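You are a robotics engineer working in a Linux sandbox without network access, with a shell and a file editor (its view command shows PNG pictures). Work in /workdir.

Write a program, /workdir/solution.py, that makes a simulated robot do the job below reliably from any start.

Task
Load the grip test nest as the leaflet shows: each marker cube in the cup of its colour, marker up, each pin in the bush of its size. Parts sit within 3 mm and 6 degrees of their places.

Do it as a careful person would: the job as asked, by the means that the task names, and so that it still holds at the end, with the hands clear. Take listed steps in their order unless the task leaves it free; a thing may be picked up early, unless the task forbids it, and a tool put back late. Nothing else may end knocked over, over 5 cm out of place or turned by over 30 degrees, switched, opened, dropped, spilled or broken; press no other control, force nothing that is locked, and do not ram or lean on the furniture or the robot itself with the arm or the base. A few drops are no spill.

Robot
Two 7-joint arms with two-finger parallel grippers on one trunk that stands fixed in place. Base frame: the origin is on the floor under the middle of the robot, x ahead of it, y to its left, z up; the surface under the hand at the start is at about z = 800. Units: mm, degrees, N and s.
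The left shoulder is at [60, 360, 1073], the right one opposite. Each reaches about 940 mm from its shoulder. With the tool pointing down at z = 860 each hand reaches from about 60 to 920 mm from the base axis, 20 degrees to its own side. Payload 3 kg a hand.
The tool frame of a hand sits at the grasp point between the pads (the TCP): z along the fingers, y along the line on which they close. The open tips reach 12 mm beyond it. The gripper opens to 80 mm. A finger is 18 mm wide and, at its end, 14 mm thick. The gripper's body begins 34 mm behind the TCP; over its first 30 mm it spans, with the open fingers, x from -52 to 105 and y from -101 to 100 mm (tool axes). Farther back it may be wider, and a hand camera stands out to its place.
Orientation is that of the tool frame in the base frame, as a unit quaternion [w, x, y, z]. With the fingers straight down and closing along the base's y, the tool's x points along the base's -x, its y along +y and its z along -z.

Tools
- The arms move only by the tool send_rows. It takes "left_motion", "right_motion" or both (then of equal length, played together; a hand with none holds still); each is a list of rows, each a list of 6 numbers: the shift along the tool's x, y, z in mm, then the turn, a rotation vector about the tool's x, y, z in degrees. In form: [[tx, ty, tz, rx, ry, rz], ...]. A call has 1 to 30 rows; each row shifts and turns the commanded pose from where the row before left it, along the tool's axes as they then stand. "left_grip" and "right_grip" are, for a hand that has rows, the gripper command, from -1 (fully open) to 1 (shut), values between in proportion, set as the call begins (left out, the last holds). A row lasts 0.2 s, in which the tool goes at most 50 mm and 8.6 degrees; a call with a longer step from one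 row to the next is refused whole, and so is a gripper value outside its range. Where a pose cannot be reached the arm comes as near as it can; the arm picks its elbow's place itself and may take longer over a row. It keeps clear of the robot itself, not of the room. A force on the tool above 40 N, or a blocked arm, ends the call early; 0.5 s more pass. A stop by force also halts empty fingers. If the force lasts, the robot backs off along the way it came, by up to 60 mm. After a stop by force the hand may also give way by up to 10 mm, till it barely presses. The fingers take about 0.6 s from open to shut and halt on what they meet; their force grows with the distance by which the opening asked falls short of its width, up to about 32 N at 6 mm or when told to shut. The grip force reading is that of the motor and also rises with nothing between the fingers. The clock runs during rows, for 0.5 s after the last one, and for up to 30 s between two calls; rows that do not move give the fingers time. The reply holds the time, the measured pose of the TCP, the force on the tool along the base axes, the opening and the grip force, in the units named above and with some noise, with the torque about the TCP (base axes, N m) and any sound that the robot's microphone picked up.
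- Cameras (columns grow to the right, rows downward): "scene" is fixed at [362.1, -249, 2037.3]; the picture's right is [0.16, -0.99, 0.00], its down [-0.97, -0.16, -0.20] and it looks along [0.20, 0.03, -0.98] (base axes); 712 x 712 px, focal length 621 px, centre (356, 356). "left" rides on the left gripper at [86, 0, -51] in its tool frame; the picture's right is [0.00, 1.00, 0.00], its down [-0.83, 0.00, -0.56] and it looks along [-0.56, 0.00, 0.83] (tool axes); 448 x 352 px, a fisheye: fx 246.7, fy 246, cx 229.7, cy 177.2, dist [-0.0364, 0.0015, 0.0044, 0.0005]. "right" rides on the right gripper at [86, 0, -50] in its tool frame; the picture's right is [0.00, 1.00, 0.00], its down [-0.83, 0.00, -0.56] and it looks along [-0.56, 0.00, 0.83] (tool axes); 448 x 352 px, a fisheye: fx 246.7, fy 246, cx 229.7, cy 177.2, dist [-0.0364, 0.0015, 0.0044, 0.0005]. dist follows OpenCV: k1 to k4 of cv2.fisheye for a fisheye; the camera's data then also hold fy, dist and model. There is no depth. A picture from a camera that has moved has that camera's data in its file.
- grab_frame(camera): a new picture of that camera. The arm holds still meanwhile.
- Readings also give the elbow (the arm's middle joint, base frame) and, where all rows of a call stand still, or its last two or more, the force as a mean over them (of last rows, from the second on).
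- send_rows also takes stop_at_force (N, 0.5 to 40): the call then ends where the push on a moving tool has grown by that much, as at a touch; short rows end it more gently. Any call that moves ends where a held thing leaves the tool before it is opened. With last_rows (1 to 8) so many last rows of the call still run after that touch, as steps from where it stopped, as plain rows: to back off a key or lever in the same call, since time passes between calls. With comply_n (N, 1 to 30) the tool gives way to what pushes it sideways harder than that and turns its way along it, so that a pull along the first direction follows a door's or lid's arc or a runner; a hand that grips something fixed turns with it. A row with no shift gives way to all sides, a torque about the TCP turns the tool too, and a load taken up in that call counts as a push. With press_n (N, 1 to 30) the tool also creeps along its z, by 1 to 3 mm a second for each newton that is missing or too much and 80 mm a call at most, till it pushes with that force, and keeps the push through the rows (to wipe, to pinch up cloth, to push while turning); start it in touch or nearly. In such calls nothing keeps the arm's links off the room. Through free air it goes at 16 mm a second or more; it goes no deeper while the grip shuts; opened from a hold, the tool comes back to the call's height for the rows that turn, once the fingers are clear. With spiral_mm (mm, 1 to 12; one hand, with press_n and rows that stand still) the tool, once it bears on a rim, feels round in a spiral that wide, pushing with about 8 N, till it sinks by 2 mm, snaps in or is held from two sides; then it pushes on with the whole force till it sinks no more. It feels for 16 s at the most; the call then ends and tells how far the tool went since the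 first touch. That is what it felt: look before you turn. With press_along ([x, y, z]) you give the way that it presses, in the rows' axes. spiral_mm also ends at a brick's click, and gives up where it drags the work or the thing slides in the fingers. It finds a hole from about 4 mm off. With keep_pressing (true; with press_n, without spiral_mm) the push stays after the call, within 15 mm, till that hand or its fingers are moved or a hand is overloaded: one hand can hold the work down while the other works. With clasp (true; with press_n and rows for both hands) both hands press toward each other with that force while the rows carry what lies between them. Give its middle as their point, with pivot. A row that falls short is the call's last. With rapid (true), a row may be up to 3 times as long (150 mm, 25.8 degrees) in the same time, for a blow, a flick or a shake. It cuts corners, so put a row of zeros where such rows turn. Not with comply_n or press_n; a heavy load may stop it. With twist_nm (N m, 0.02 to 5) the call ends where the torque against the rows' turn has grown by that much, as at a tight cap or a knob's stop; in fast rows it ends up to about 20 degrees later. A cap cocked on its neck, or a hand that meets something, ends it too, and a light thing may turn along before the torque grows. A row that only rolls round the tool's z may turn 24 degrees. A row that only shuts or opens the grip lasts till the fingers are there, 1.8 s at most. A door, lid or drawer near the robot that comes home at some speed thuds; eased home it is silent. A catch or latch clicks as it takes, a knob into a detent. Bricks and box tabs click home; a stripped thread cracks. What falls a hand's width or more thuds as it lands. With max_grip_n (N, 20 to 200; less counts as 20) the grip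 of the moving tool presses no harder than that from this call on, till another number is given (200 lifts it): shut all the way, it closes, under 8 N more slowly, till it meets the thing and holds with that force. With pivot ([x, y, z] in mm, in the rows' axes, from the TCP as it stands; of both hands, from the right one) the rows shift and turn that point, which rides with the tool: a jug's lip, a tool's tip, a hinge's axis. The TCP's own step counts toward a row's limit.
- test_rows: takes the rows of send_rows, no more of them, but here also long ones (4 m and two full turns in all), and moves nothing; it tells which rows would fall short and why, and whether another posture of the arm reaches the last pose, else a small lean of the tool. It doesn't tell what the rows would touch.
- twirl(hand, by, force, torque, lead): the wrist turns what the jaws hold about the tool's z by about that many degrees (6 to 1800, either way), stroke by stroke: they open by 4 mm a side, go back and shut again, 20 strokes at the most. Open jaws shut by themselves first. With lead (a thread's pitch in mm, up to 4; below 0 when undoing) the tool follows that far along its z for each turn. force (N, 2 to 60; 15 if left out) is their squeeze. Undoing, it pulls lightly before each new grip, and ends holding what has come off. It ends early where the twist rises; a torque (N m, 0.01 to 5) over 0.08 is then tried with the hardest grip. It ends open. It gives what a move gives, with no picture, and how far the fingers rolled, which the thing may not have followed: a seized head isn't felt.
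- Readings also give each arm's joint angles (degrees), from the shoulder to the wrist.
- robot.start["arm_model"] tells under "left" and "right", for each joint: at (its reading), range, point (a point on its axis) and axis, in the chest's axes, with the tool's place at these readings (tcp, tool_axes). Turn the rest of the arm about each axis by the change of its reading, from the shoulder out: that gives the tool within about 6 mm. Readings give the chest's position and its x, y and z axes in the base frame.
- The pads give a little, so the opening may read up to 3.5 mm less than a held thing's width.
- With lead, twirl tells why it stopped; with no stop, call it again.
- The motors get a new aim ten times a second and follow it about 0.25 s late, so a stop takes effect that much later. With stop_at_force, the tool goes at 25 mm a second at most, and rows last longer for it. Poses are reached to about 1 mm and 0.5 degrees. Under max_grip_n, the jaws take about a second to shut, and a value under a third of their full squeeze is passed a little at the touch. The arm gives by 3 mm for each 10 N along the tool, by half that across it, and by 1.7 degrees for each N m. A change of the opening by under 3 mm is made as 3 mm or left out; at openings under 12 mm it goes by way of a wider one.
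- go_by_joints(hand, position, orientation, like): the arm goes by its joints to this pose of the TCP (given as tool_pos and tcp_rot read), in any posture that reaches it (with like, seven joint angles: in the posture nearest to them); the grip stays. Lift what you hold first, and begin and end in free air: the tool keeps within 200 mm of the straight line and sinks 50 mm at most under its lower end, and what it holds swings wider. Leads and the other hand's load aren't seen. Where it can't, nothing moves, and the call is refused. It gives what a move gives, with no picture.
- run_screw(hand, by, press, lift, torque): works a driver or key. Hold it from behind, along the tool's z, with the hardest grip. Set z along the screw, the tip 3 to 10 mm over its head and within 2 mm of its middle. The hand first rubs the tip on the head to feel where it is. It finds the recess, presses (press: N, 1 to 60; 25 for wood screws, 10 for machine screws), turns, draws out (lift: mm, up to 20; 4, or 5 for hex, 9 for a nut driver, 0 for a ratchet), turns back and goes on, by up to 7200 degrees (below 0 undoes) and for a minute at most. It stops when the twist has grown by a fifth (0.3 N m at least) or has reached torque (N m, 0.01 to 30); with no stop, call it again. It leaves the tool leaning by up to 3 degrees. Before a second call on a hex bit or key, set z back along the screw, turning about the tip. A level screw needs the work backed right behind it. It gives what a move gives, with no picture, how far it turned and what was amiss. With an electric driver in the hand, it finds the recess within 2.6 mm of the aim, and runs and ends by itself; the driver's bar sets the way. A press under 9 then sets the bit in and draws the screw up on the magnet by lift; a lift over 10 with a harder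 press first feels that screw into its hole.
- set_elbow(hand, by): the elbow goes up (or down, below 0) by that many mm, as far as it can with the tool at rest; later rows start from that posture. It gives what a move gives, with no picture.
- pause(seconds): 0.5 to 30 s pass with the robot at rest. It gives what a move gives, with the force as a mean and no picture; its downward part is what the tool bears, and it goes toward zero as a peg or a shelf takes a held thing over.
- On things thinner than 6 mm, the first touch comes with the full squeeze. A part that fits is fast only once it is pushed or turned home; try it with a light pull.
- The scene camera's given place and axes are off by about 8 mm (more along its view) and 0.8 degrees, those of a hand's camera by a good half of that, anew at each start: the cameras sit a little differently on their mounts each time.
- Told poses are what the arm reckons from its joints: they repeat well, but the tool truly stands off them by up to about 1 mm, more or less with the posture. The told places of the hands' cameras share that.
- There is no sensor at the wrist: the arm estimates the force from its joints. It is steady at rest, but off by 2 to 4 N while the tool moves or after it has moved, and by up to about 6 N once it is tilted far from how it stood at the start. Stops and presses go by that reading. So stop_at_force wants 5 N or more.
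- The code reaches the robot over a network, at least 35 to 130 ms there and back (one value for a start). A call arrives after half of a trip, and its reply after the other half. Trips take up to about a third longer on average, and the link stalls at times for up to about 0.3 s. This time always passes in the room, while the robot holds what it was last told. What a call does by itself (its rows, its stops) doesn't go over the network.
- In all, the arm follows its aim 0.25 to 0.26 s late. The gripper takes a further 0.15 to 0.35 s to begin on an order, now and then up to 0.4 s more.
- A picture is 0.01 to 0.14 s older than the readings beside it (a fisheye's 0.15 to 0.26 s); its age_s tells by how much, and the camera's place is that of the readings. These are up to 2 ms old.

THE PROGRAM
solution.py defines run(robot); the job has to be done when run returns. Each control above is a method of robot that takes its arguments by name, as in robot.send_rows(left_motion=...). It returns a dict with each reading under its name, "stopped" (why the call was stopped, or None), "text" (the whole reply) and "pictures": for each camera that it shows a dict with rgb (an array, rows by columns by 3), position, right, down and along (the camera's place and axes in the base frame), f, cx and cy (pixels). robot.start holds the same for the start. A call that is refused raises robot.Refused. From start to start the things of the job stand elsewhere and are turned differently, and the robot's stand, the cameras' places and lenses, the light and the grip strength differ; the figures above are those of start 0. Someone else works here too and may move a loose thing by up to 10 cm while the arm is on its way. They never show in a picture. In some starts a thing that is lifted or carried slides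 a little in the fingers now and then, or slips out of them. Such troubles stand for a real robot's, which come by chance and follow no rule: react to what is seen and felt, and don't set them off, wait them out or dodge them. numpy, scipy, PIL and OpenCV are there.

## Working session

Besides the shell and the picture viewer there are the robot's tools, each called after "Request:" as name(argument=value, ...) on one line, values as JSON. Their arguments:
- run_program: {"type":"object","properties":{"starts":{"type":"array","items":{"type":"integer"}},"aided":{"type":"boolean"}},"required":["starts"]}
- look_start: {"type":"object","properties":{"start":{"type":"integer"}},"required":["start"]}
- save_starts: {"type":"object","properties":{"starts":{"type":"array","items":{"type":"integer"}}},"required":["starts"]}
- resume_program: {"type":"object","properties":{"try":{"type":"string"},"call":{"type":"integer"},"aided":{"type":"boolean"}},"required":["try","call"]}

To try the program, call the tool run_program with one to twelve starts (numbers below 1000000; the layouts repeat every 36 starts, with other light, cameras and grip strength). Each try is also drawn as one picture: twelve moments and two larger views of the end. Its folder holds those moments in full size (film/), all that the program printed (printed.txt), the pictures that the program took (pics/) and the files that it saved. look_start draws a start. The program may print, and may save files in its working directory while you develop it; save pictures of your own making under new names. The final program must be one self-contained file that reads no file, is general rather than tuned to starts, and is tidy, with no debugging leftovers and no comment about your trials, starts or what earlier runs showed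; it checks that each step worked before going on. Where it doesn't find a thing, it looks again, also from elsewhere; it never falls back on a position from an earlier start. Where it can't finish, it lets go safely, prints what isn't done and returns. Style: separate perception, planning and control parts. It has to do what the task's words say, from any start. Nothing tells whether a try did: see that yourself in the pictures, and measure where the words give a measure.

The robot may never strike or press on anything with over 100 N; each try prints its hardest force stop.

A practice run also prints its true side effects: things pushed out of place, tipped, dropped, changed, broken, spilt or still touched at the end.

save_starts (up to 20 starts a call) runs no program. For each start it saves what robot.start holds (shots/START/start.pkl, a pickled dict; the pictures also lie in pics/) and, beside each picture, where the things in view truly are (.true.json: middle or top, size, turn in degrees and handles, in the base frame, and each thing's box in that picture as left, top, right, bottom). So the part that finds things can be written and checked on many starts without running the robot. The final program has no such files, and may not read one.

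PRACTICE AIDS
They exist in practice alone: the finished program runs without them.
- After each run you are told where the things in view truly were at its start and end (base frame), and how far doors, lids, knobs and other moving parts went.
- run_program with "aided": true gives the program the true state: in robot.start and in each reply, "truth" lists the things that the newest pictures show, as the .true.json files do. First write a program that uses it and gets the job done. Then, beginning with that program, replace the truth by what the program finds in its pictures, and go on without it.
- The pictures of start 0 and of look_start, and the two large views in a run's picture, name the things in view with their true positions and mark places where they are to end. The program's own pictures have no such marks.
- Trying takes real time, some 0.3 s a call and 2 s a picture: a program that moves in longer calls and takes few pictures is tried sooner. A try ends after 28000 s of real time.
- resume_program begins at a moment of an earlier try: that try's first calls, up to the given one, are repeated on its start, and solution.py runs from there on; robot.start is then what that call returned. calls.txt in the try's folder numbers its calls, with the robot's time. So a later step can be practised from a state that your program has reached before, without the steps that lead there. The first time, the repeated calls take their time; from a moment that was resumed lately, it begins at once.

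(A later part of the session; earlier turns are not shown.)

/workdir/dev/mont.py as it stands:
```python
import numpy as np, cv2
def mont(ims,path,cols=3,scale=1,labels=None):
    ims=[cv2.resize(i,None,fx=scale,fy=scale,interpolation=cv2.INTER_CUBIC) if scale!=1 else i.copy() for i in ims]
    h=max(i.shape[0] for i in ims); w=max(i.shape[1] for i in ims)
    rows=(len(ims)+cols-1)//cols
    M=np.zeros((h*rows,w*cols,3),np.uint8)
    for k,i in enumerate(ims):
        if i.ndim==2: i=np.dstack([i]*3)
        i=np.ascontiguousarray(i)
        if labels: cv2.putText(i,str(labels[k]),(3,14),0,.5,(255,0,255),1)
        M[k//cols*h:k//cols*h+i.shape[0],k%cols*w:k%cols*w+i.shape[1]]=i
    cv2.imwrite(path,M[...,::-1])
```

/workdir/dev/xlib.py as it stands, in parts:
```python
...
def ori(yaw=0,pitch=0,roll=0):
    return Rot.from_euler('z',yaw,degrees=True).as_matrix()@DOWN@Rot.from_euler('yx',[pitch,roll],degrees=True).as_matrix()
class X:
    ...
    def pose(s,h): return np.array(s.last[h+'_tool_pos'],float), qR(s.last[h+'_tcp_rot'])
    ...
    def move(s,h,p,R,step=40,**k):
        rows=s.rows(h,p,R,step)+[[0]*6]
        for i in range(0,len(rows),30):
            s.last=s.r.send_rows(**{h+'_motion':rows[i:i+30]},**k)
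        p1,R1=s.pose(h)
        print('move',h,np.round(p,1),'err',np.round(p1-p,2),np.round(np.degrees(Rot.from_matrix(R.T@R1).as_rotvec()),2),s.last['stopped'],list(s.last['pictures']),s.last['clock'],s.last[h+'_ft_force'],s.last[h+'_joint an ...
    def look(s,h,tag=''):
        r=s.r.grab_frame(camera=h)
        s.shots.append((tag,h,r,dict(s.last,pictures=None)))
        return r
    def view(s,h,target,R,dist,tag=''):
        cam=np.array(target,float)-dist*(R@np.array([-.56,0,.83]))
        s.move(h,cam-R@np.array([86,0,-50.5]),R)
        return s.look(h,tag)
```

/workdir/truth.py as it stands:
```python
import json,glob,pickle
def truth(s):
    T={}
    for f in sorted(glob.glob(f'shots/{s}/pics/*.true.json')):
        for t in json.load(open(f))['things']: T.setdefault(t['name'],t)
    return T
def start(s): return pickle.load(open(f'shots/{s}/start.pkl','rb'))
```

View /workdir/v/a.png

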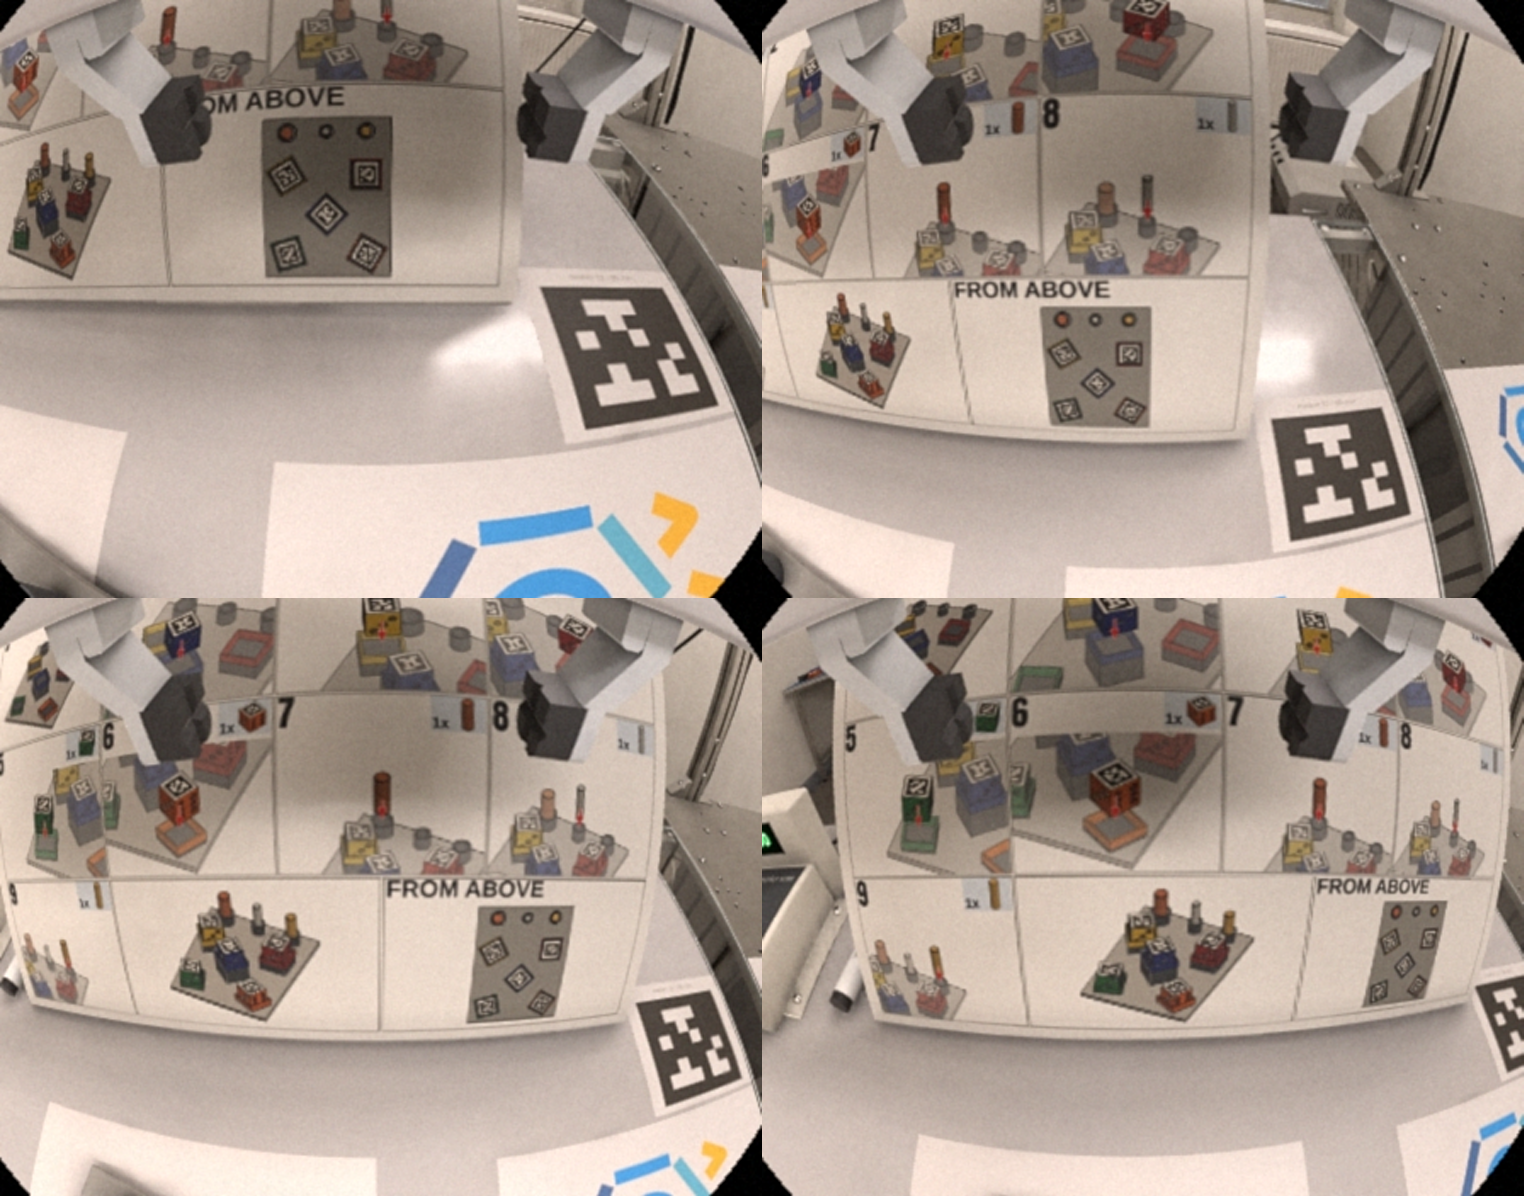

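View /workdir/v/b.png

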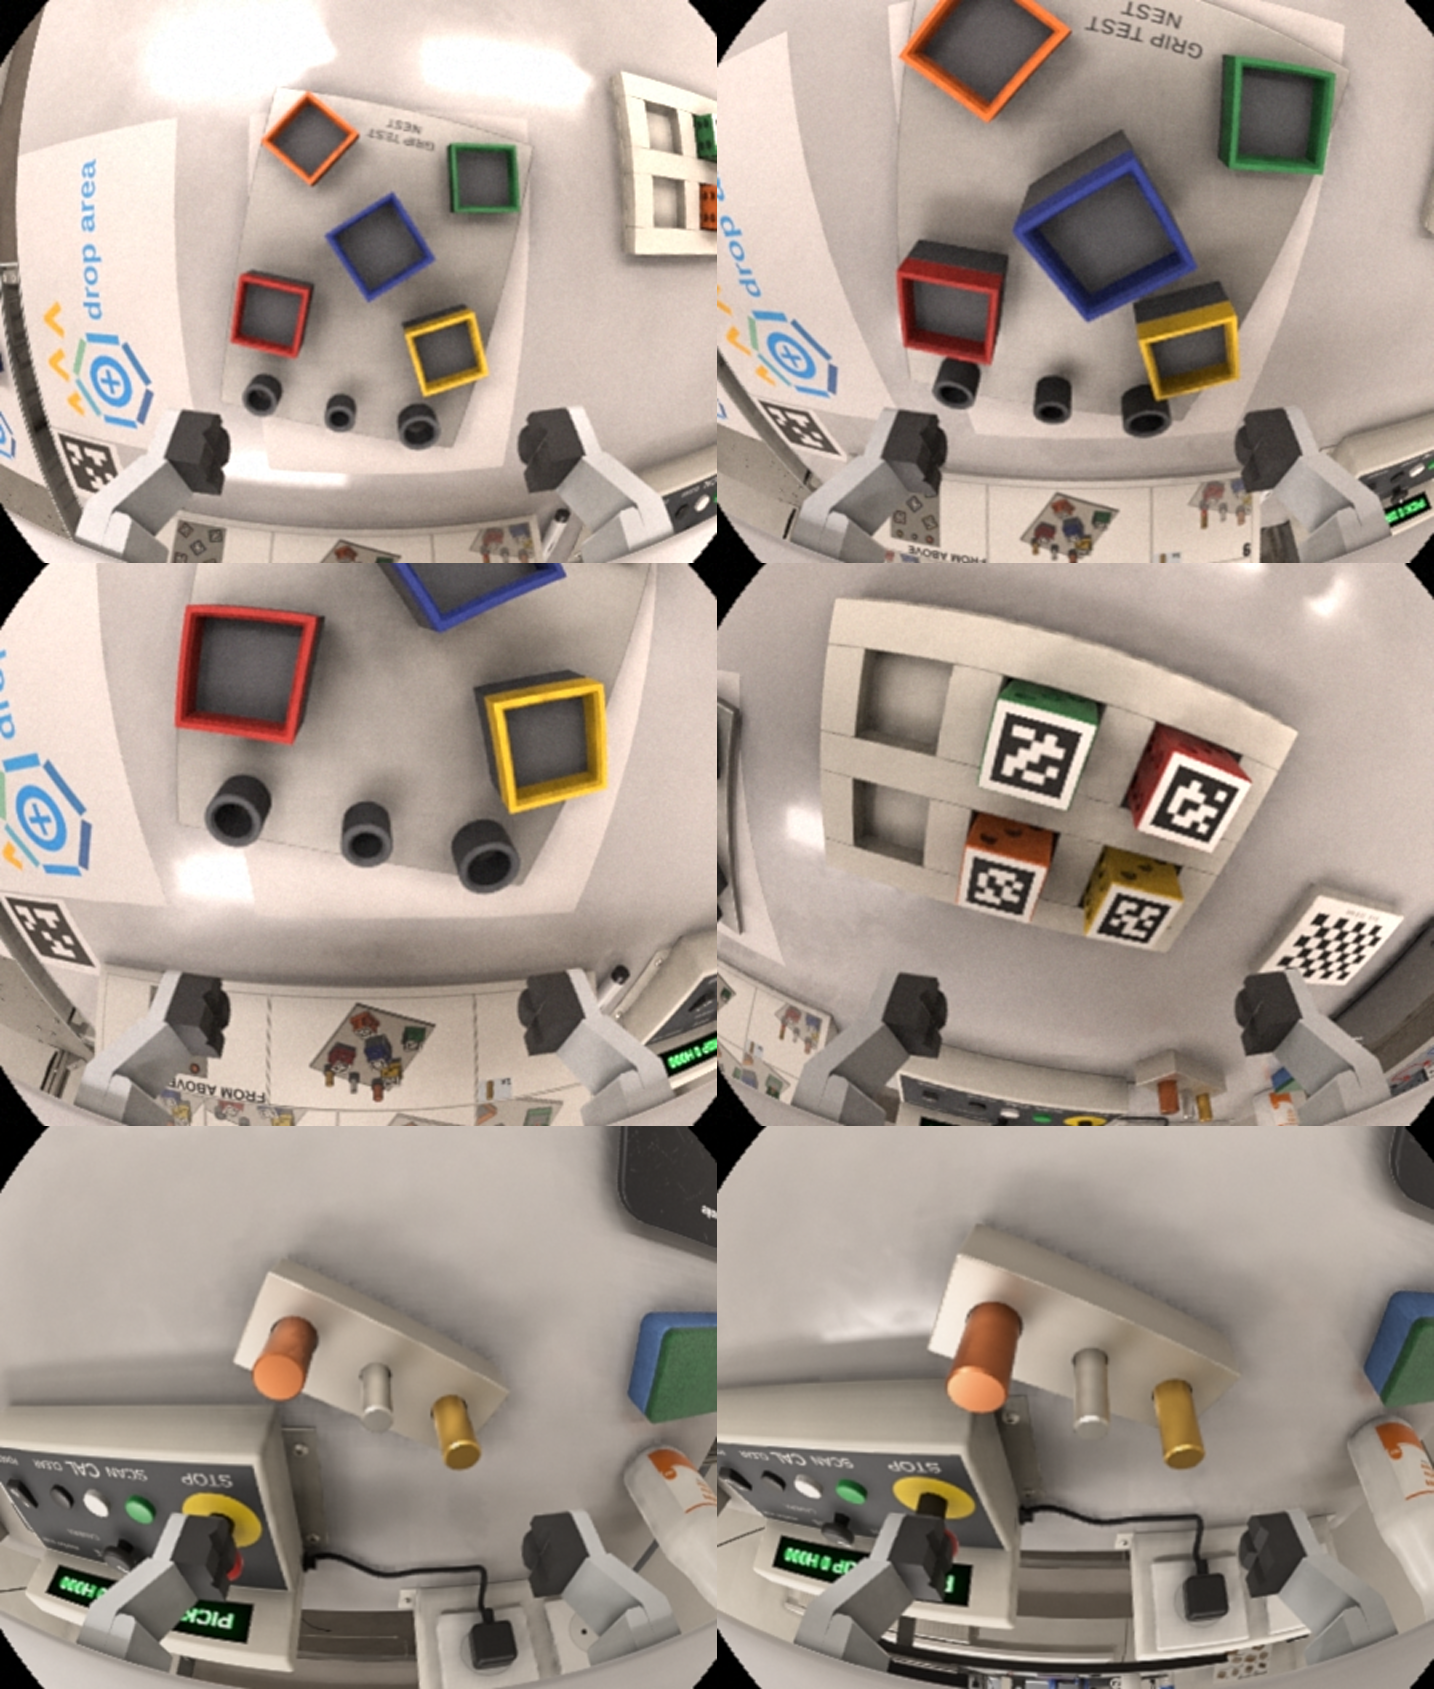

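```bash
cd /workdir; cat > dev/cam.py <<'E'
import numpy as np, cv2
from scipy.spatial.transform import Rotation as Rot
class Cam:
    def __init__(s,p,d=None):
        s.rgb=p['rgb']; s.p=np.array(p['position'],float)
        R=np.array([p['right'],p['down'],p['along']],float).T
        u,_,vt=np.linalg.svd(R); s.R=u@vt
        s.f=np.array([p['f'],p.get('fy',p['f'])]); s.c=np.array([p['cx'],p['cy']]); s.k=p.get('dist') if p.get('model')=='fisheye' else None
        if d is not None:
            s.p=s.p+s.R@d[:3]; s.R=s.R@Rot.from_rotvec(np.radians(d[3:6])).as_matrix()
            if len(d)>6: s.c=s.c+d[6:8]; s.f=s.f*(1+d[8])
    def proj(s,P):
        q=(np.asarray(P,float)-s.p)@s.R
        if s.k is None: return q[...,:2]/q[...,2:]*s.f+s.c
        r=np.hypot(q[...,0],q[...,1])+1e-12; t=np.arctan2(r,q[...,2]); t2=t*t; k=s.k
        td=t*(1+t2*(k[0]+t2*(k[1]+t2*(k[2]+t2*k[3]))))
        return q[...,:2]*(td/r)[...,None]*s.f+s.c
    def ray(s,uv):
        m=(np.asarray(uv,float)-s.c)/s.f
        if s.k is None: d=np.concatenate([m,np.ones(m.shape[:-1]+(1,))],-1)
        else:
            td=np.hypot(m[...,0],m[...,1])+1e-12; t=td.copy(); k=s.k
            for _ in range(8):
                t2=t*t; t=td/(1+t2*(k[0]+t2*(k[1]+t2*(k[2]+t2*k[3]))))
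            d=np.concatenate([m*(np.sin(t)/td)[...,None],np.cos(t)[...,None]],-1)
        return d@s.R.T
    def hit(s,uv,z):
        d=s.ray(uv); return s.p+d*((z-s.p[2])/d[...,2])[...,None]
    def warp(s,o,ex,ey,w,h,interp=cv2.INTER_CUBIC):
        i,j=np.meshgrid(np.arange(w),np.arange(h))
        P=np.array(o)+i[...,None]*np.array(ex)+j[...,None]*np.array(ey)
        uv=s.proj(P).astype(np.float32)
        return cv2.remap(s.rgb,uv[...,0],uv[...,1],interp)
E
python3 -c "
import pickle,sys; sys.path.insert(0,'dev')
from mont import *; from cam import *
from truth import *
S=pickle.load(open('runs/004_start0/shots.pkl','rb'))
C=[Cam(s[2]['pictures'][s[1]]) for s in S]
a=C[32].warp([580,130,846],[0,-.25,0],[-.25,0,0],560,560)
b=C[27].warp([820,-520,800],[0,-.4,0],[-.4,0,0],400,400)
sc=Cam(start(24)['pictures']['scene'])
c=sc.warp([747,-705,838],[0,-.4,0],[-.4,0,0],200,200)
for n in dir(cv2.aruco):
  if n.startswith('DICT_'):
    D=cv2.aruco.ArucoDetector(cv2.aruco.getPredefinedDictionary(getattr(cv2.aruco,n)))
    for im in (a,b,c):
      co,ids,_=D.detectMarkers(im)
      if ids is not None: print(n,ids.ravel(),[k[0].round().tolist() for k in co] if n.endswith('50') else '')
t=np.radians(27); up=np.array([np.sin(t),0,np.cos(t)])
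l=[C[i].warp(np.array([814.5,-430,800])+up*100,[0,-.13,0],-up*.13,700,760) for i in (25,27)]
mont(l,'v/a.png',2); mont([a,b,c],'v/b.png',3)
"
```

```text
DICT_ARUCO_MIP_36H12 [51] 
DICT_ARUCO_MIP_36H12 [149] 
DICT_ARUCO_MIP_36h12 [51] 
DICT_ARUCO_MIP_36h12 [149] 
```

View /workdir/v/a.png

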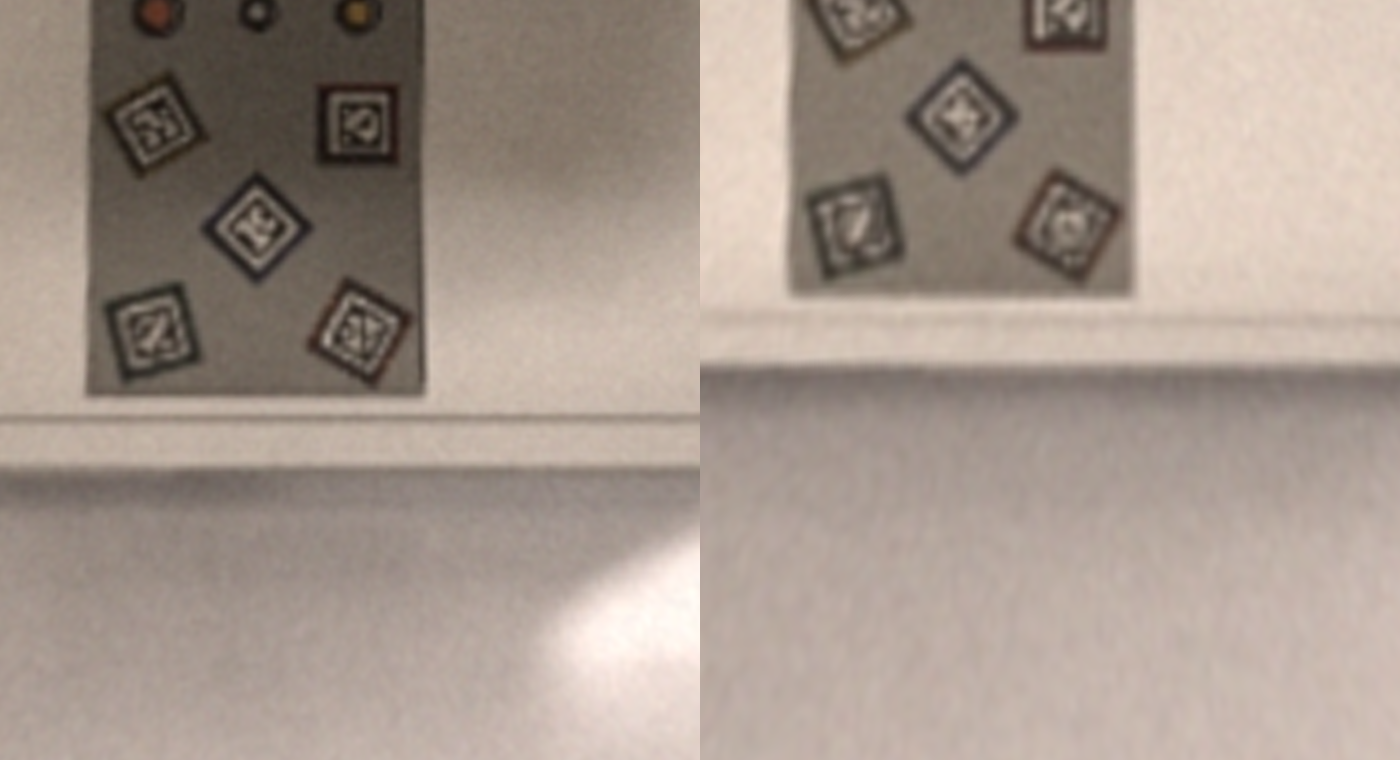

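View /workdir/v/b.png

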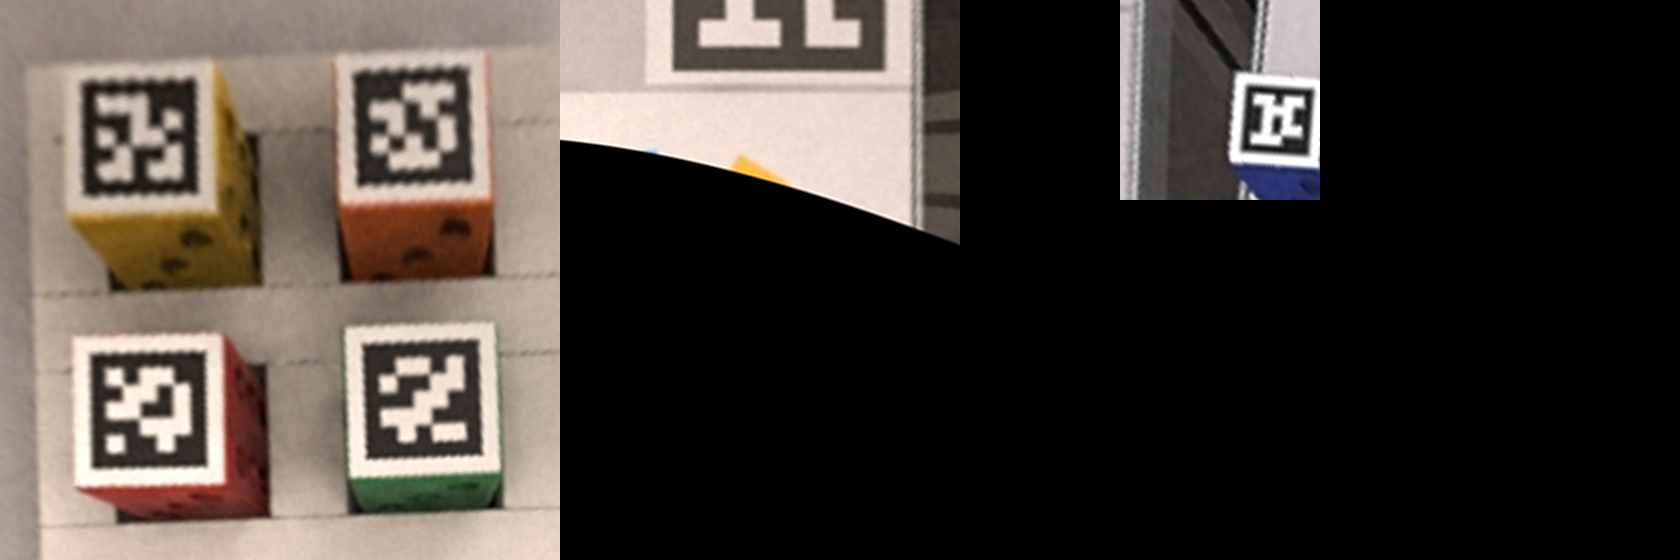

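```bash
cd /workdir; cat > dev/nestfit.py <<'E'
import pickle,sys; sys.path.insert(0,'dev')
from mont import *; from cam import *
from scipy.ndimage import map_coordinates, gaussian_filter
from scipy.optimize import least_squares
S=pickle.load(open('runs/004_start0/shots.pkl','rb'))
P=[s[2]['pictures'][s[1]] for s in S[:25]]
def Rz(a): return Rot.from_euler('z',a,degrees=True).as_matrix()
Rn=Rz(-102); o=np.array([617,-294,0.])
if __name__=='__main__':
    ims=[]
    for z in (820,838,854):
      for i in (1,):
        ims.append(Cam(P[i]).warp(o+Rn@[-110,135,z],Rn@[.5,0,0],Rn@[0,-.5,0],440,540))
    for z in (820,838,854):
        ims.append(Cam(P[2]).warp(o+Rn@[-110,135,z],Rn@[.5,0,0],Rn@[0,-.5,0],440,540))
    mont(ims,'v/a.png',3)
E
python3 dev/nestfit.py
```

```text
(no output)
```

View /workdir/v/a.png

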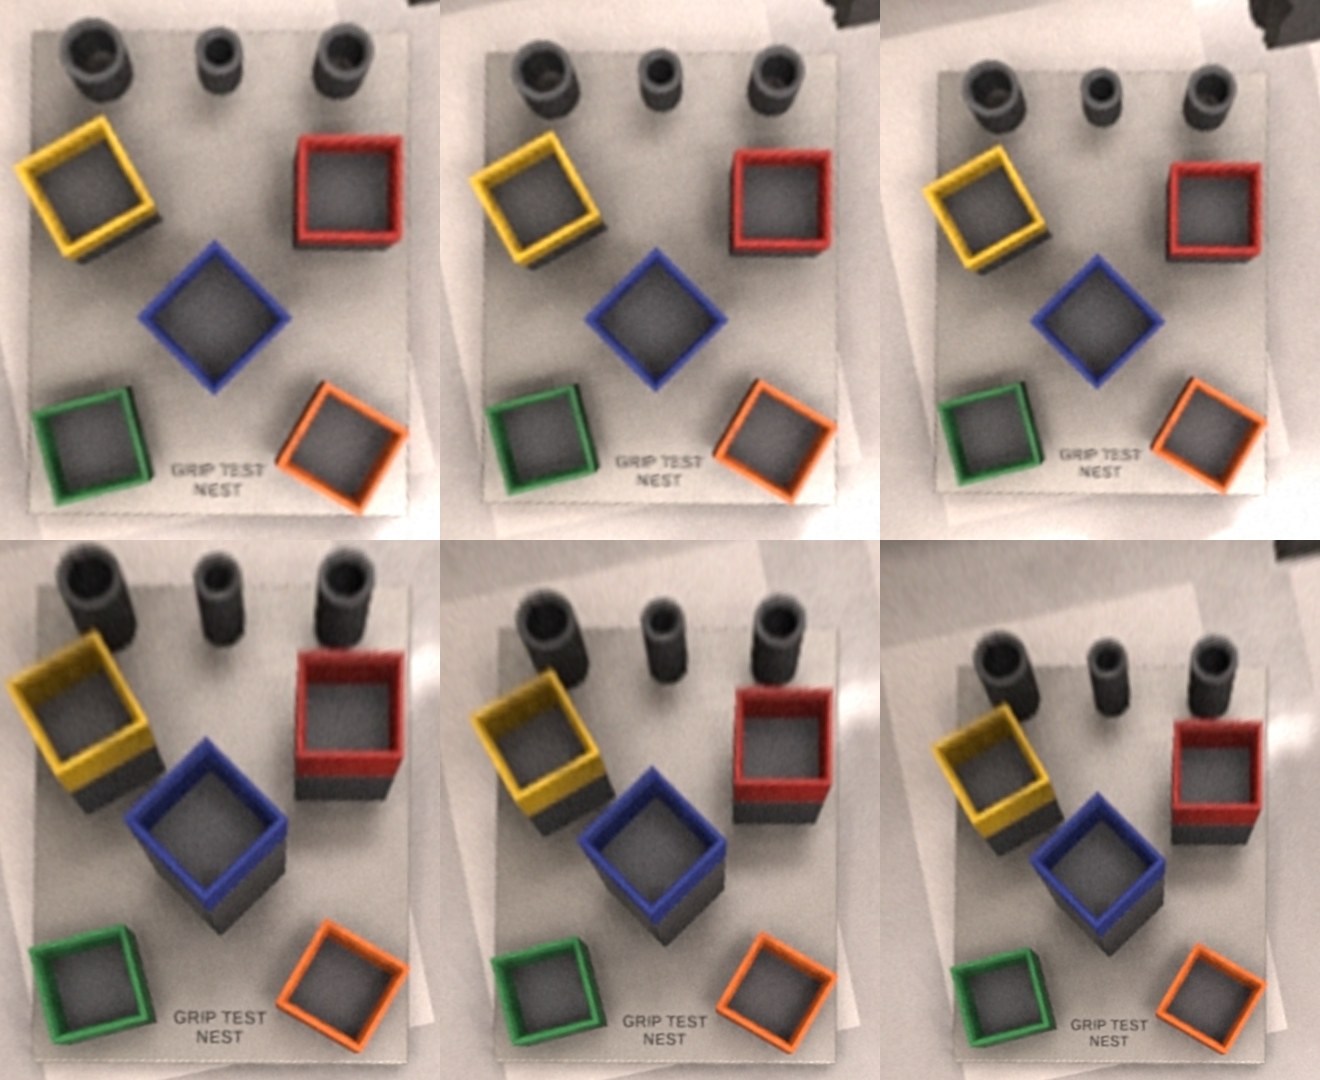

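```bash
cd /workdir; cat > dev/nestfit2.py <<'E'
from nestfit import *
cups=np.array([[0,-25,45,854,23.5,20,14],[-60,35,30,840,23.5,20,14],[60,35,0,840,23.5,20,14],[-62,-85,15,823,23.5,20,14],[62,-85,-30,823,23.5,20,14]],float)
bush=np.array([[-58,100,834,15,11.3],[0,100,834,11,7.3],[58,100,834,13,9.3]],float)
def unpack(x): return x[:9],x[9:44].reshape(5,7),x[44:59].reshape(3,5),x[59:62]
def samples(cups,bush,pl):
    P=[];T=[];K=[]
    u=np.linspace(-.75,.75,9)
    for ci,(x,y,a,z,ro,ri,dp) in enumerate(cups):
        for s in range(4):
            R=Rz(a+90*s)
            for kind,(r,zz) in enumerate([(ro,z),(ri,z),(ri,z-dp)]):
                P.append(np.c_[np.full(9,r),u*20,np.full(9,zz)]@R.T+[x,y,0]);T.append(np.tile(R[:,1],(9,1)));K+=[(ci,kind)]*9
    a=np.linspace(0,2*np.pi,24,endpoint=False)
    for bi,(x,y,z,ro,ri) in enumerate(bush):
        for kind,r in enumerate((ro,ri)):
            P.append(np.c_[x+r*np.cos(a),y+r*np.sin(a),np.full(24,z)]);T.append(np.c_[-np.sin(a),np.cos(a),0*a]);K+=[(5+bi,kind)]*24
    return np.vstack(P)@Rn.T+o,np.vstack(T)@Rn.T,np.array(K)
def boxes(cups,bush):
    B=[]
    for x,y,a,z,ro,ri,dp in cups:
        for s in range(4):
            R=Rz(a+90*s); B.append((Rn@(R@[(ro+ri)/2,0,(z+800)/2]+[x,y,0])+o,Rn@R,np.array([(ro-ri)/2,ro,(z-800)/2])))
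    return B
def hidden(P,c,B):
    h=np.zeros(len(P),bool)
    for m,R,e in B:
        a=(P-m)@R; d=(c-P)@R; e=e-.15
        t1=(-e-a)/d;t2=(e-a)/d
        lo=np.minimum(t1,t2).max(1);hi=np.maximum(t1,t2).min(1)
        h|=(hi>np.maximum(lo,0))&(lo<1)
    return h
G=[gaussian_filter(p['rgb'].astype(float),(.6,.6,0)) for p in P]
def search(g,uv,n,w):
    t=np.arange(-w-1,w+1.01,.25)
    q=uv[:,None]+t[None,:,None]*n[:,None]; tg=np.c_[-n[:,1],n[:,0]]
    v=sum(np.stack([map_coordinates(g[...,c],[q[...,1]+k*tg[:,1,None],q[...,0]+k*tg[:,0,None]],order=1) for c in range(3)],-1) for k in (-2,-1,0,1,2))/5
    d=np.linalg.norm(v[:,4:]-v[:,:-4],axis=2); t=t[2:-2]
    pk=np.zeros_like(d); pk[:,1:-1]=np.where((d[:,1:-1]>=d[:,2:])&(d[:,1:-1]>d[:,:-2]),d[:,1:-1],0)
    i=np.clip((pk*np.exp(-.5*(t/w/.6)**2)).argmax(1),1,len(t)-2); r=np.arange(len(i))
    a,b,c=d[r,i-1],d[r,i],d[r,i+1]
    return t[i]+.125*(a-c)/np.minimum(a-2*b+c,-1e-6),pk[r,i]
x=np.r_[np.zeros(9),cups.ravel(),bush.ravel(),0,0,0]
import os
for it,w in enumerate([9,8,7,6,5,4,3,3,2,2,1.5,1.5,1.5]):
    d,cu,bu,pl=unpack(x); Pw,T,K=samples(cu,bu,pl); B=boxes(cu,bu); obs=[]
    for p,g in zip(P,G):
        c=Cam(p,d); uv=c.proj(Pw); t=c.proj(Pw+T*.1)-uv; t/=np.linalg.norm(t,axis=1)[:,None]; n=np.c_[-t[:,1],t[:,0]]
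        ok=~hidden(Pw,c.p,B)&(uv[:,1]>8)&(uv[:,1]<245)&(np.hypot(*(uv-c.c).T)<205)
        if it<5: ok&=(K[:,1]==0)
        i=np.where(ok)[0]; off,st=search(g,uv[i],n[i],w); k=st>6
        obs.append((i[k],(uv[i]+off[:,None]*n[i])[k],n[i][k],np.minimum(st[k]/20,1)))
    x0=x.copy()
    def res(x,full=False):
        d,cu,bu,pl=unpack(x); Pw=samples(cu,bu,pl)[0]
        r=[((Cam(p,d).proj(Pw[i])-q)*n).sum(1)*(1 if full else s) for p,(i,q,n,s) in zip(P,obs)]
        if full: return r
        pri=np.r_[d[6:8]*(10 if it<9 or FIX else .01),d[8]*(3000 if it<9 or FIX else 1),(x-x0)*.05, (cu[:,4:]-cups[:,4:]).ravel()*(30 if it<6 else 0),(bu[:,3:]-bush[:,3:]).ravel()*(30 if it<6 else 0)]
        return np.r_[np.concatenate(r),pri]
    FIX=len(sys.argv)>1
    x=least_squares(res,x,loss='cauchy',f_scale=max(w/4,.3),max_nfev=8,x_scale='jac').x
    r=np.concatenate(res(x,True)); print(it,len(r),np.median(abs(r)).round(3),x[:9].round(3))
np.set_printoptions(suppress=True,precision=2)
d,cu,bu,pl=unpack(x);print(cu);print(bu)
print([round(float(np.median(abs(r))),2) for r in res(x,True)])
np.save('dev/nestx.npy',x)
ims=[]
for i in (8,23):
    c=Cam(P[i],d); Pw,T,K=samples(cu,bu,pl); ok=~hidden(Pw,c.p,boxes(cu,bu))
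    im=cv2.resize(P[i]['rgb'],None,fx=3,fy=3,interpolation=cv2.INTER_CUBIC)
    for q in c.proj(Pw[ok]): cv2.circle(im,tuple(((q+.5)*3-.5).round().astype(int).tolist()),1,(0,255,255),-1)
    ims.append(im[:800,280:1100])
mont(ims,'v/a.png',2)
E
time python3 dev/nestfit2.py; python3 dev/nestfit2.py fix | tail -10
```

```text
0 4378 0.941 [-0.612 -1.86   2.476 -0.394 -0.043  0.057 -0.003  0.008  0.006]
1 4306 0.681 [-1.348 -2.835  4.366 -0.637  0.054  0.04   0.023 -0.022  0.   ]
2 4290 0.547 [-1.968 -2.898  4.936 -0.583  0.165  0.028 -0.011 -0.013  0.   ]
3 4287 0.417 [-2.068 -2.6    4.957 -0.509  0.183  0.026 -0.007  0.016  0.   ]
4 4297 0.318 [-2.150e+00 -2.313e+00  4.998e+00 -4.270e-01  2.140e-01  2.000e-02
 -1.000e-03  2.500e-02  0.000e+00]
5 10434 0.508 [-2.232 -1.248  3.089 -0.438  0.231  0.015 -0.006  0.851  0.005]
6 10366 0.408 [-2.164e+00 -1.410e+00  3.523e+00 -3.990e-01  2.120e-01  2.300e-02
 -6.000e-03  5.500e-01  3.000e-03]
7 10047 0.385 [-2.165e+00 -1.547e+00  3.997e+00 -3.980e-01  2.110e-01  2.900e-02
 -3.000e-03  4.970e-01  2.000e-03]
8 9857 0.364 [-2.155e+00 -1.491e+00  4.286e+00 -3.970e-01  2.150e-01  2.200e-02
 -1.000e-03  5.710e-01  0.000e+00]
9 9842 0.342 [-2.11  -1.404  4.33  -0.381  0.263  0.015  0.256  0.556 -0.   ]
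10 9546 0.304 [-2.184 -1.364  4.182 -0.3    0.276 -0.007  0.208  0.226  0.   ]
11 9224 0.298 [-2.199 -1.387  4.187 -0.287  0.275 -0.01   0.179  0.162  0.   ]
12 9223 0.298 [-2.201 -1.391  4.185 -0.285  0.273 -0.01   0.169  0.146  0.   ]
[[ -0.02 -25.4   44.56 855.21  23.67  21.01  13.86]
 [-60.57  36.08  29.49 839.31  20.73  20.73  13.47]
 [ 62.86  36.66  -0.56 839.14  22.2   22.2   16.64]
 [-61.3  -86.08  14.7  825.23  23.66  20.96  13.59]
 [ 60.73 -86.85 -30.42 825.43  23.7   20.61  13.4 ]]
[[-59.19 103.23 829.82  15.45  10.82]
 [  0.43 105.06 830.49   9.26   9.26]
 [ 60.93 102.21 830.18  13.42   8.83]]
[0.47, 0.3, 0.26, 0.28, 0.28, 0.3, 0.28, 0.3, 0.27, 0.22, 0.59, 0.28, 0.27, 0.36, 0.22, 0.27, 0.61, 0.35, 0.29, 0.27, 0.27, 0.2, 0.44, 0.22, 0.27]
  3.000e-03  5.000e-03  0.000e+00]
[[ -0.02 -25.4   44.56 855.21  23.67  21.01  13.86]
 [-60.57  36.09  29.49 839.31  20.73  20.73  13.47]
 [ 62.86  36.66  -0.56 839.15  22.2   22.2   16.6 ]
 [-61.3  -86.08  14.7  825.25  23.66  20.96  13.58]
 [ 60.73 -86.86 -30.42 825.44  23.7   20.61  13.4 ]]
[[-59.19 103.22 829.85  15.44  10.83]
 [  0.4  105.01 830.55   9.27   9.27]
 [ 60.93 102.2  830.2   13.41   8.83]]
[0.47, 0.31, 0.27, 0.27, 0.28, 0.3, 0.28, 0.29, 0.27, 0.22, 0.61, 0.28, 0.28, 0.35, 0.22, 0.28, 0.57, 0.34, 0.29, 0.26, 0.28, 0.2, 0.44, 0.22, 0.27]
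real	0m34.325s
user	0m47.388s
sys	0m0.476s
```

View /workdir/v/a.png

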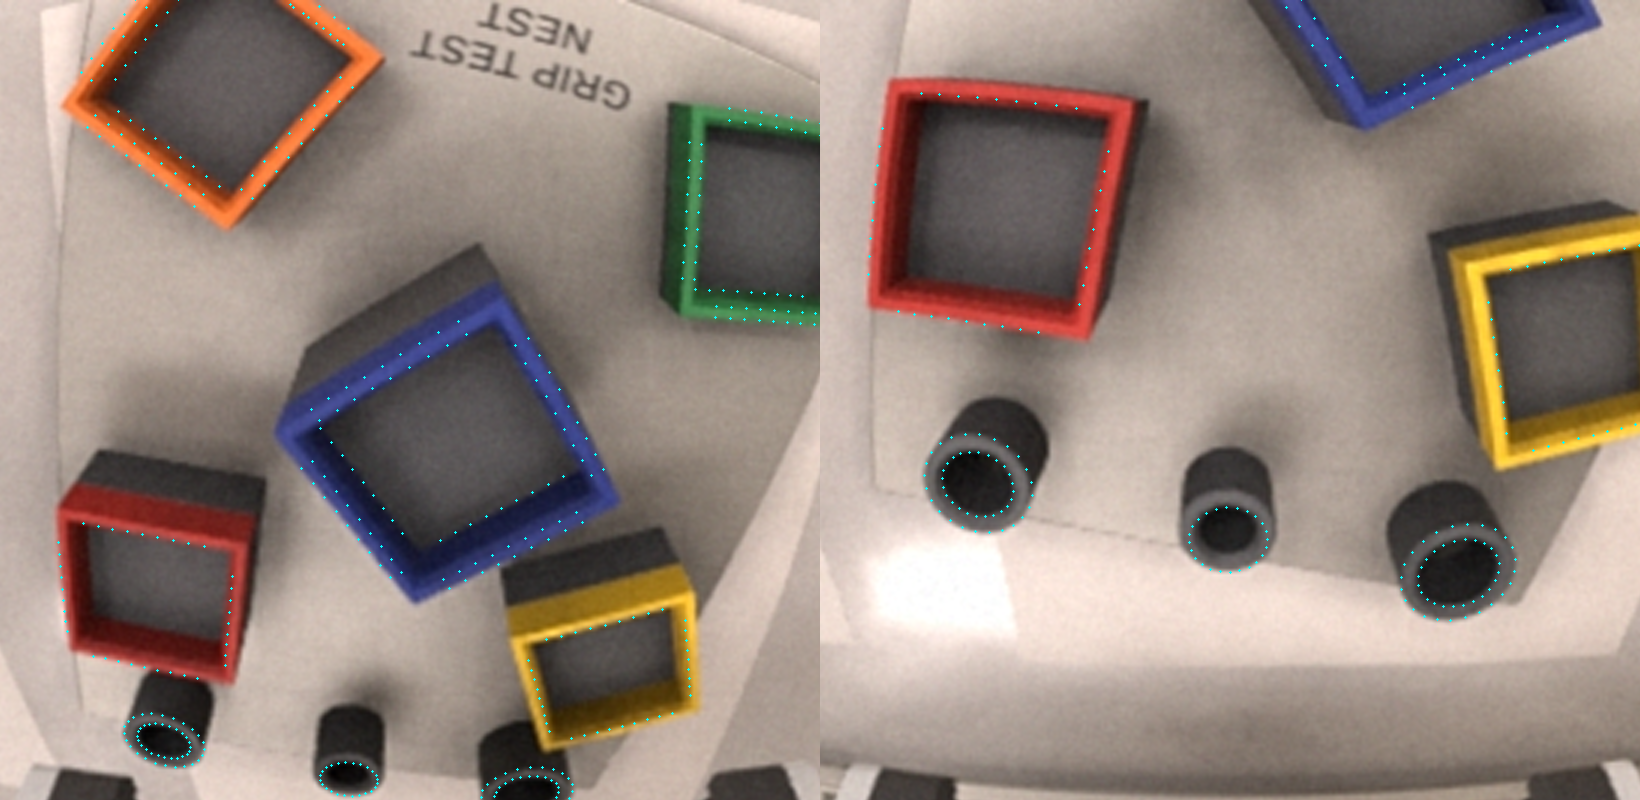

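```bash
cd /workdir; cat dev/xlib.py > solution.py; cat >> solution.py <<'E'
def run(robot):
    x=X(robot)
    # reach tests
    for yaw,pitch,p in [(180,40,[846,-795,830]),(180,45,[846,-795,830]),(180,50,[846,-795,830]),(180,55,[846,-795,830]),(180,55,[857,-795,825]),(180,60,[846,-795,830]),(0,0,[850,-360,860]),(0,0,[860,-360,860]),(0,0,[865,-360,860]),(0,0,[870,-360,860])]:
        p0,R0=x.pose('right'); rows=[]
        if yaw:
            rows=[[0,0,0,0,0,-90],[0,0,0,0,0,-90]]; R0=ori(180)
        R=ori(yaw,pitch)
        rows.append([float(v) for v in np.r_[R0.T@(np.array(p)-p0),np.degrees(Rot.from_matrix(R0.T@R).as_rotvec())]])
        r=robot.test_rows(right_motion=rows)
        print(yaw,pitch,p,r['text'],list(r))
    x.move('right',[520,-140,1000],ori(0))
    x.view('left',[520,-140,1050],ori(-90,-56),330,'g')
    for yaw in (45,90,135,180):
        x.move('right',[520,-140,1000],ori(yaw)); x.look('left','g')
    x.move('right',[520,-140,1000],ori(90))
    x.view('left',[520,-140,1000],ori(-90,-56),220,'g')
    for g in (-.25,.4,1):
        x.last=robot.send_rows(right_motion=[[0]*6]*6,right_grip=g); print(g,x.last['right_width'],x.last['right_gripper_force']); x.look('left','g'); x.look('right','own')
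    x.last=robot.send_rows(right_motion=[[0]*6]*6,right_grip=-1)
    x.move('right',[520,-140,1000],ori(50)); x.look('left','g')
    x.move('right',[520,-140,1000],ori(0)); x.look('left','g')
    x.move('left',[450,500,1100],ori(0))
    # grips
    T={t['name']:t for t in robot.start['truth']}
    c=np.array(T['orange marker cube']['centre']); yaw=T['orange marker cube']['yaw']+90
    x.move('right',c+[0,0,100],ori(yaw),right_grip=-.2); x.look('right','pre')
    x.move('right',c+[0,0,10],ori(yaw),stop_at_force=8); x.look('right','at')
    x.last=robot.send_rows(right_motion=[[0]*6]*6,right_grip=1); print(x.last['text']); x.look('right','held')
    x.move('right',c+[0,0,60],ori(yaw)); x.look('right','held')
    x.move('right',c+[0,0,0],ori(yaw),stop_at_force=6); print(x.last['text'])
    x.last=robot.send_rows(right_motion=[[0]*6]*6,right_grip=-.2)
    x.move('right',c+[0,0,100],ori(yaw))
    x.move('right',[450,-500,1100],ori(0))
    x.look('scene','s')
    for name,pitch in (('copper pin',-12),('steel pin',-12)):
        c=np.array(T[name]['centre']); yaw=T[name]['yaw']+90
        R=ori(yaw,pitch)
        x.move('left',c+[0,0,90],R,left_grip=.1); x.look('left','pre')
        x.move('left',c+[0,0,20],R,stop_at_force=8); x.look('left','at')
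        x.last=robot.send_rows(left_motion=[[0]*6]*6,left_grip=1); print(x.last['text']); x.look('left','held')
        x.move('left',c+[0,0,90],R); x.look('left','held')
        sp=np.array([480,60 if name[0]=='c' else 120,0])
        x.move('left',sp+[0,0,925],R); x.look('left','held')
        x.move('left',sp+[0,0,860],R); x.look('left','held')
        x.move('left',sp+[0,0,845],R,stop_at_force=5); print(x.last['text']);x.look('left','down')
        x.last=robot.send_rows(left_motion=[[0]*6]*6,left_grip=.1)
        x.move('left',sp+[0,0,925],R); x.look('left','after')
    pickle.dump(x.shots,open('shots.pkl','wb'))
E
python3 -c "
from truth import *
print([t['name'] for t in json.load(open('shots/30/pics/000_scene.true.json'))['things']])"
```

```text
['grip test nest', 'blue marker cube', 'green marker cube', 'orange marker cube', 'red marker cube', 'yellow marker cube', 'copper pin', 'steel pin', 'brass pin', 'chequered calibration board', 'parts scale tare button', 'blank sheet', 'cube rack', 'pin block', 'parts scale']
```

Request:
run_program(starts=[30], aided=true)

```text
start 30: the program ran to its end; ended at 98 s after 86 calls; force stops 0; side effects: none; picture: runs/005_start30/film.png
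truly, at the start (base frame, mm): grip test nest middle [778.0, -338.0, 827.0], turned -105.0 degrees; blue marker cube middle [857.0, -795.0, 819.0], turned -93.0 degrees; green marker cube middle [692.0, 11.0, 827.0], turned -97.0 degrees; orange marker cube middle [757.0, 3.0, 827.0], turned -97.0 degrees; red marker cube middle [700.0, 77.0, 827.0], turned -98.0 degrees; yellow marker cube middle [765.0, 69.0, 827.0], turned -98.0 degrees; copper pin middle [828.0, 221.0, 836.0], turned -104.0 degrees; steel pin middle [838.0, 262.0, 836.0], turned -104.0 degrees; brass pin middle [848.0, 303.0, 836.0], turned -104.0 degrees; chequered calibration board middle [705.0, 235.0, 807.0], turned -86.0 degrees; parts scale tare button middle [664.0, 385.0, 819.0], slid to -0.0 (shut 0.0, open 2.0); blank sheet middle [792.0, -328.0, 800.0], its own corners [[643.0, -223.0, 800.0], [643.0, -433.0, 800.0], [940.0, -433.0, 800.0], [940.0, -223.0, 800.0]], 100% lying open; cube rack middle [724.0, 7.0, 811.0], turned -97.0 degrees; pin block middle [838.0, 262.0, 815.0], turned -104.0 degrees; parts scale middle [750.0, 440.0, 809.0], turned -90.0 degrees
truly, at the end (base frame, mm): grip test nest middle [778.0, -338.0, 827.0], turned -105.0 degrees; blue marker cube middle [857.0, -795.0, 819.0], turned -93.0 degrees; green marker cube middle [692.0, 11.0, 827.0], turned -97.0 degrees; orange marker cube middle [757.0, 3.0, 827.0], turned -97.0 degrees; red marker cube middle [700.0, 77.0, 827.0], turned -98.0 degrees; yellow marker cube middle [765.0, 69.0, 827.0], turned -98.0 degrees; copper pin middle [526.0, 117.0, 811.0], turned 178.0 degrees; steel pin middle [481.0, 119.0, 830.0], turned -103.0 degrees; brass pin middle [848.0, 303.0, 836.0], turned -103.0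 degrees; chequered calibration board middle [705.0, 235.0, 807.0], turned -86.0 degrees; cube rack middle [724.0, 7.0, 811.0], turned -97.0 degrees; parts scale tare button middle [664.0, 385.0, 819.0], slid to -0.0 (shut 0.0, open 2.0); pin block middle [838.0, 262.0, 815.0], turned -104.0 degrees; parts scale middle [750.0, 440.0, 809.0], turned -90.0 degrees
truly, parts that move: parts scale tare button slides from 0 (shut) to 2 (open) mm: -0 at the start, -0 to -0 on the way, -0 at the end; clear button slides from 0 (shut) to 3 (open) mm: -0 at the start, -0 to -0 on the way, -0 at the end; calibrate button slides from 0 (shut) to 3 (open) mm: -0 at the start, -0 to -0 on the way, -0 at the end; console power switch turns from -12 (shut) to 12 (open) degrees: 12 at the start, 12 to 12 on the way, 12 at the end; scan button slides from 0 (shut) to 3 (open) mm: -0 at the start, -0 to -0 on the way, -0 at the end; red stop button slides from 0 (shut) to 8 (open) mm: 0 at the start, 0 to 0 on the way, 0 at the end
force: [0.7, 2.1, 1.2]
left_mean force: [0.7, 1.86, 1.09]
left_ft_torque: [-0.14, 0.14, -0.02]
left_width: 12.2
left_gripper_force: 40.8
left_joint angles: [1.8, 52.0, 7.1, 74.9, -5.9, 41.9, -4.3]
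left_elbow: [359.1, 339.9, 1203.1]
right_tool_pos: [448.2, -500.4, 1097.7]
right_tcp_rot: [0.002, 0.0, 1.0, 0.003]
right_ft_force: [0.4, 0.8, -1.2]
right_mean force: [0.34, 0.73, -1.33]
right_ft_torque: [-0.01, 0.12, 0.05]
right_width: 48.6
right_gripper_force: 0.1
right_joint angles: [-9.4, -25.2, -9.6, 140.2, -4.2, 64.7, -16.3]
right_elbow: [-2.0, -364.0, 1393.8]
left joints allow a turn about the tool's z of: [220.0, -140.0]
chest position: [-0.3, -0.1, 1073.2]
chest axes: [[1.0, 0.0, 0.0], [0.0, 1.0, 0.0], [0.0, 0.0, 1.0]]
move left [838. 262. 926.] err [0.1 0.8 0. ] [-0.26 -0.35 -0.11] None [] 88.9 [1.0, 0.8, 0.1] [1.5, 45.6, 7.5, 75.5, -5.3, 47.0, -4.5]
move left [480 120 925] err [-0.3  0.3  2.2] [ 0.16 -0.04  0.19] None [] 91.8 [-0.5, -0.4, 0.2] [15.6, -0.8, 14.1, 147.9, -8.0, 21.5, 22.6]
move left [480 120 860] err [-0.4  0.5 -0.2] [-0.01 -0.15 -0.25] None [] 93.1 [1.6, 0.5, 1.9] [17.1, 10.2, 10.0, 147.4, -22.2, 11.6, 34.3]
move left [480 120 845] err [ 0.8 -0.9  4.6] [ 0.   -0.04 -0.25] stopped in row 2 (left hand): the force on the tool changed by as much as was asked; the commanded pose now lies on the row's line, as far along as the tool got [] 94.6 [1.2, 0.7, 1.6] [18.5, 12.2, 8.2, 146.7, -24.7, 10.3, 36.6]
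clock: 94.6
left_tool_pos: [480.8, 119.1, 849.6]
left_tcp_rot: [0.104, 0.119, 0.987, -0.013]
left_ft_force: [1.2, 0.7, 1.6]
left_ft_torque: [-0.02, 0.28, 0.02]
left_width: 12.2
left_gripper_force: 41.3
left_joint angles: [18.5, 12.2, 8.2, 146.7, -24.7, 10.3, 36.6]
left_elbow: [195.1, 301.8, 1365.2]
right_tool_pos: [448.2, -500.3, 1097.7]
right_tcp_rot: [0.002, 0.0, 1.0, 0.003]
right_ft_force: [-0.1, 2.0, -1.5]
right_ft_torque: [-0.08, 0.06, -0.04]
right_width: 48.6
right_gripper_force: 0.0
right_joint angles: [-9.4, -25.2, -9.6, 140.2, -4.2, 64.7, -16.3]
right_elbow: [-2.0, -364.0, 1393.8]
left joints allow a turn about the tool's z of: [280.0, -150.0]
chest position: [-0.3, -0.1, 1073.2]
chest axes: [[1.0, 0.0, 0.0], [0.0, 1.0, 0.0], [0.0, 0.0, 1.0]]
stopped in row 2 (left hand): the force on the tool changed by as much as was asked; the commanded pose now lies on the row's line, as far along as the tool got
move left [480 120 925] err [-0.7  0.8 -0.7] [ 0.15 -0.05  0.08] None [] 98.2 [2.4, -0.2, 0.9] [14.2, -0.5, 15.4, 148.0, -8.3, 21.0, 23.0]
```

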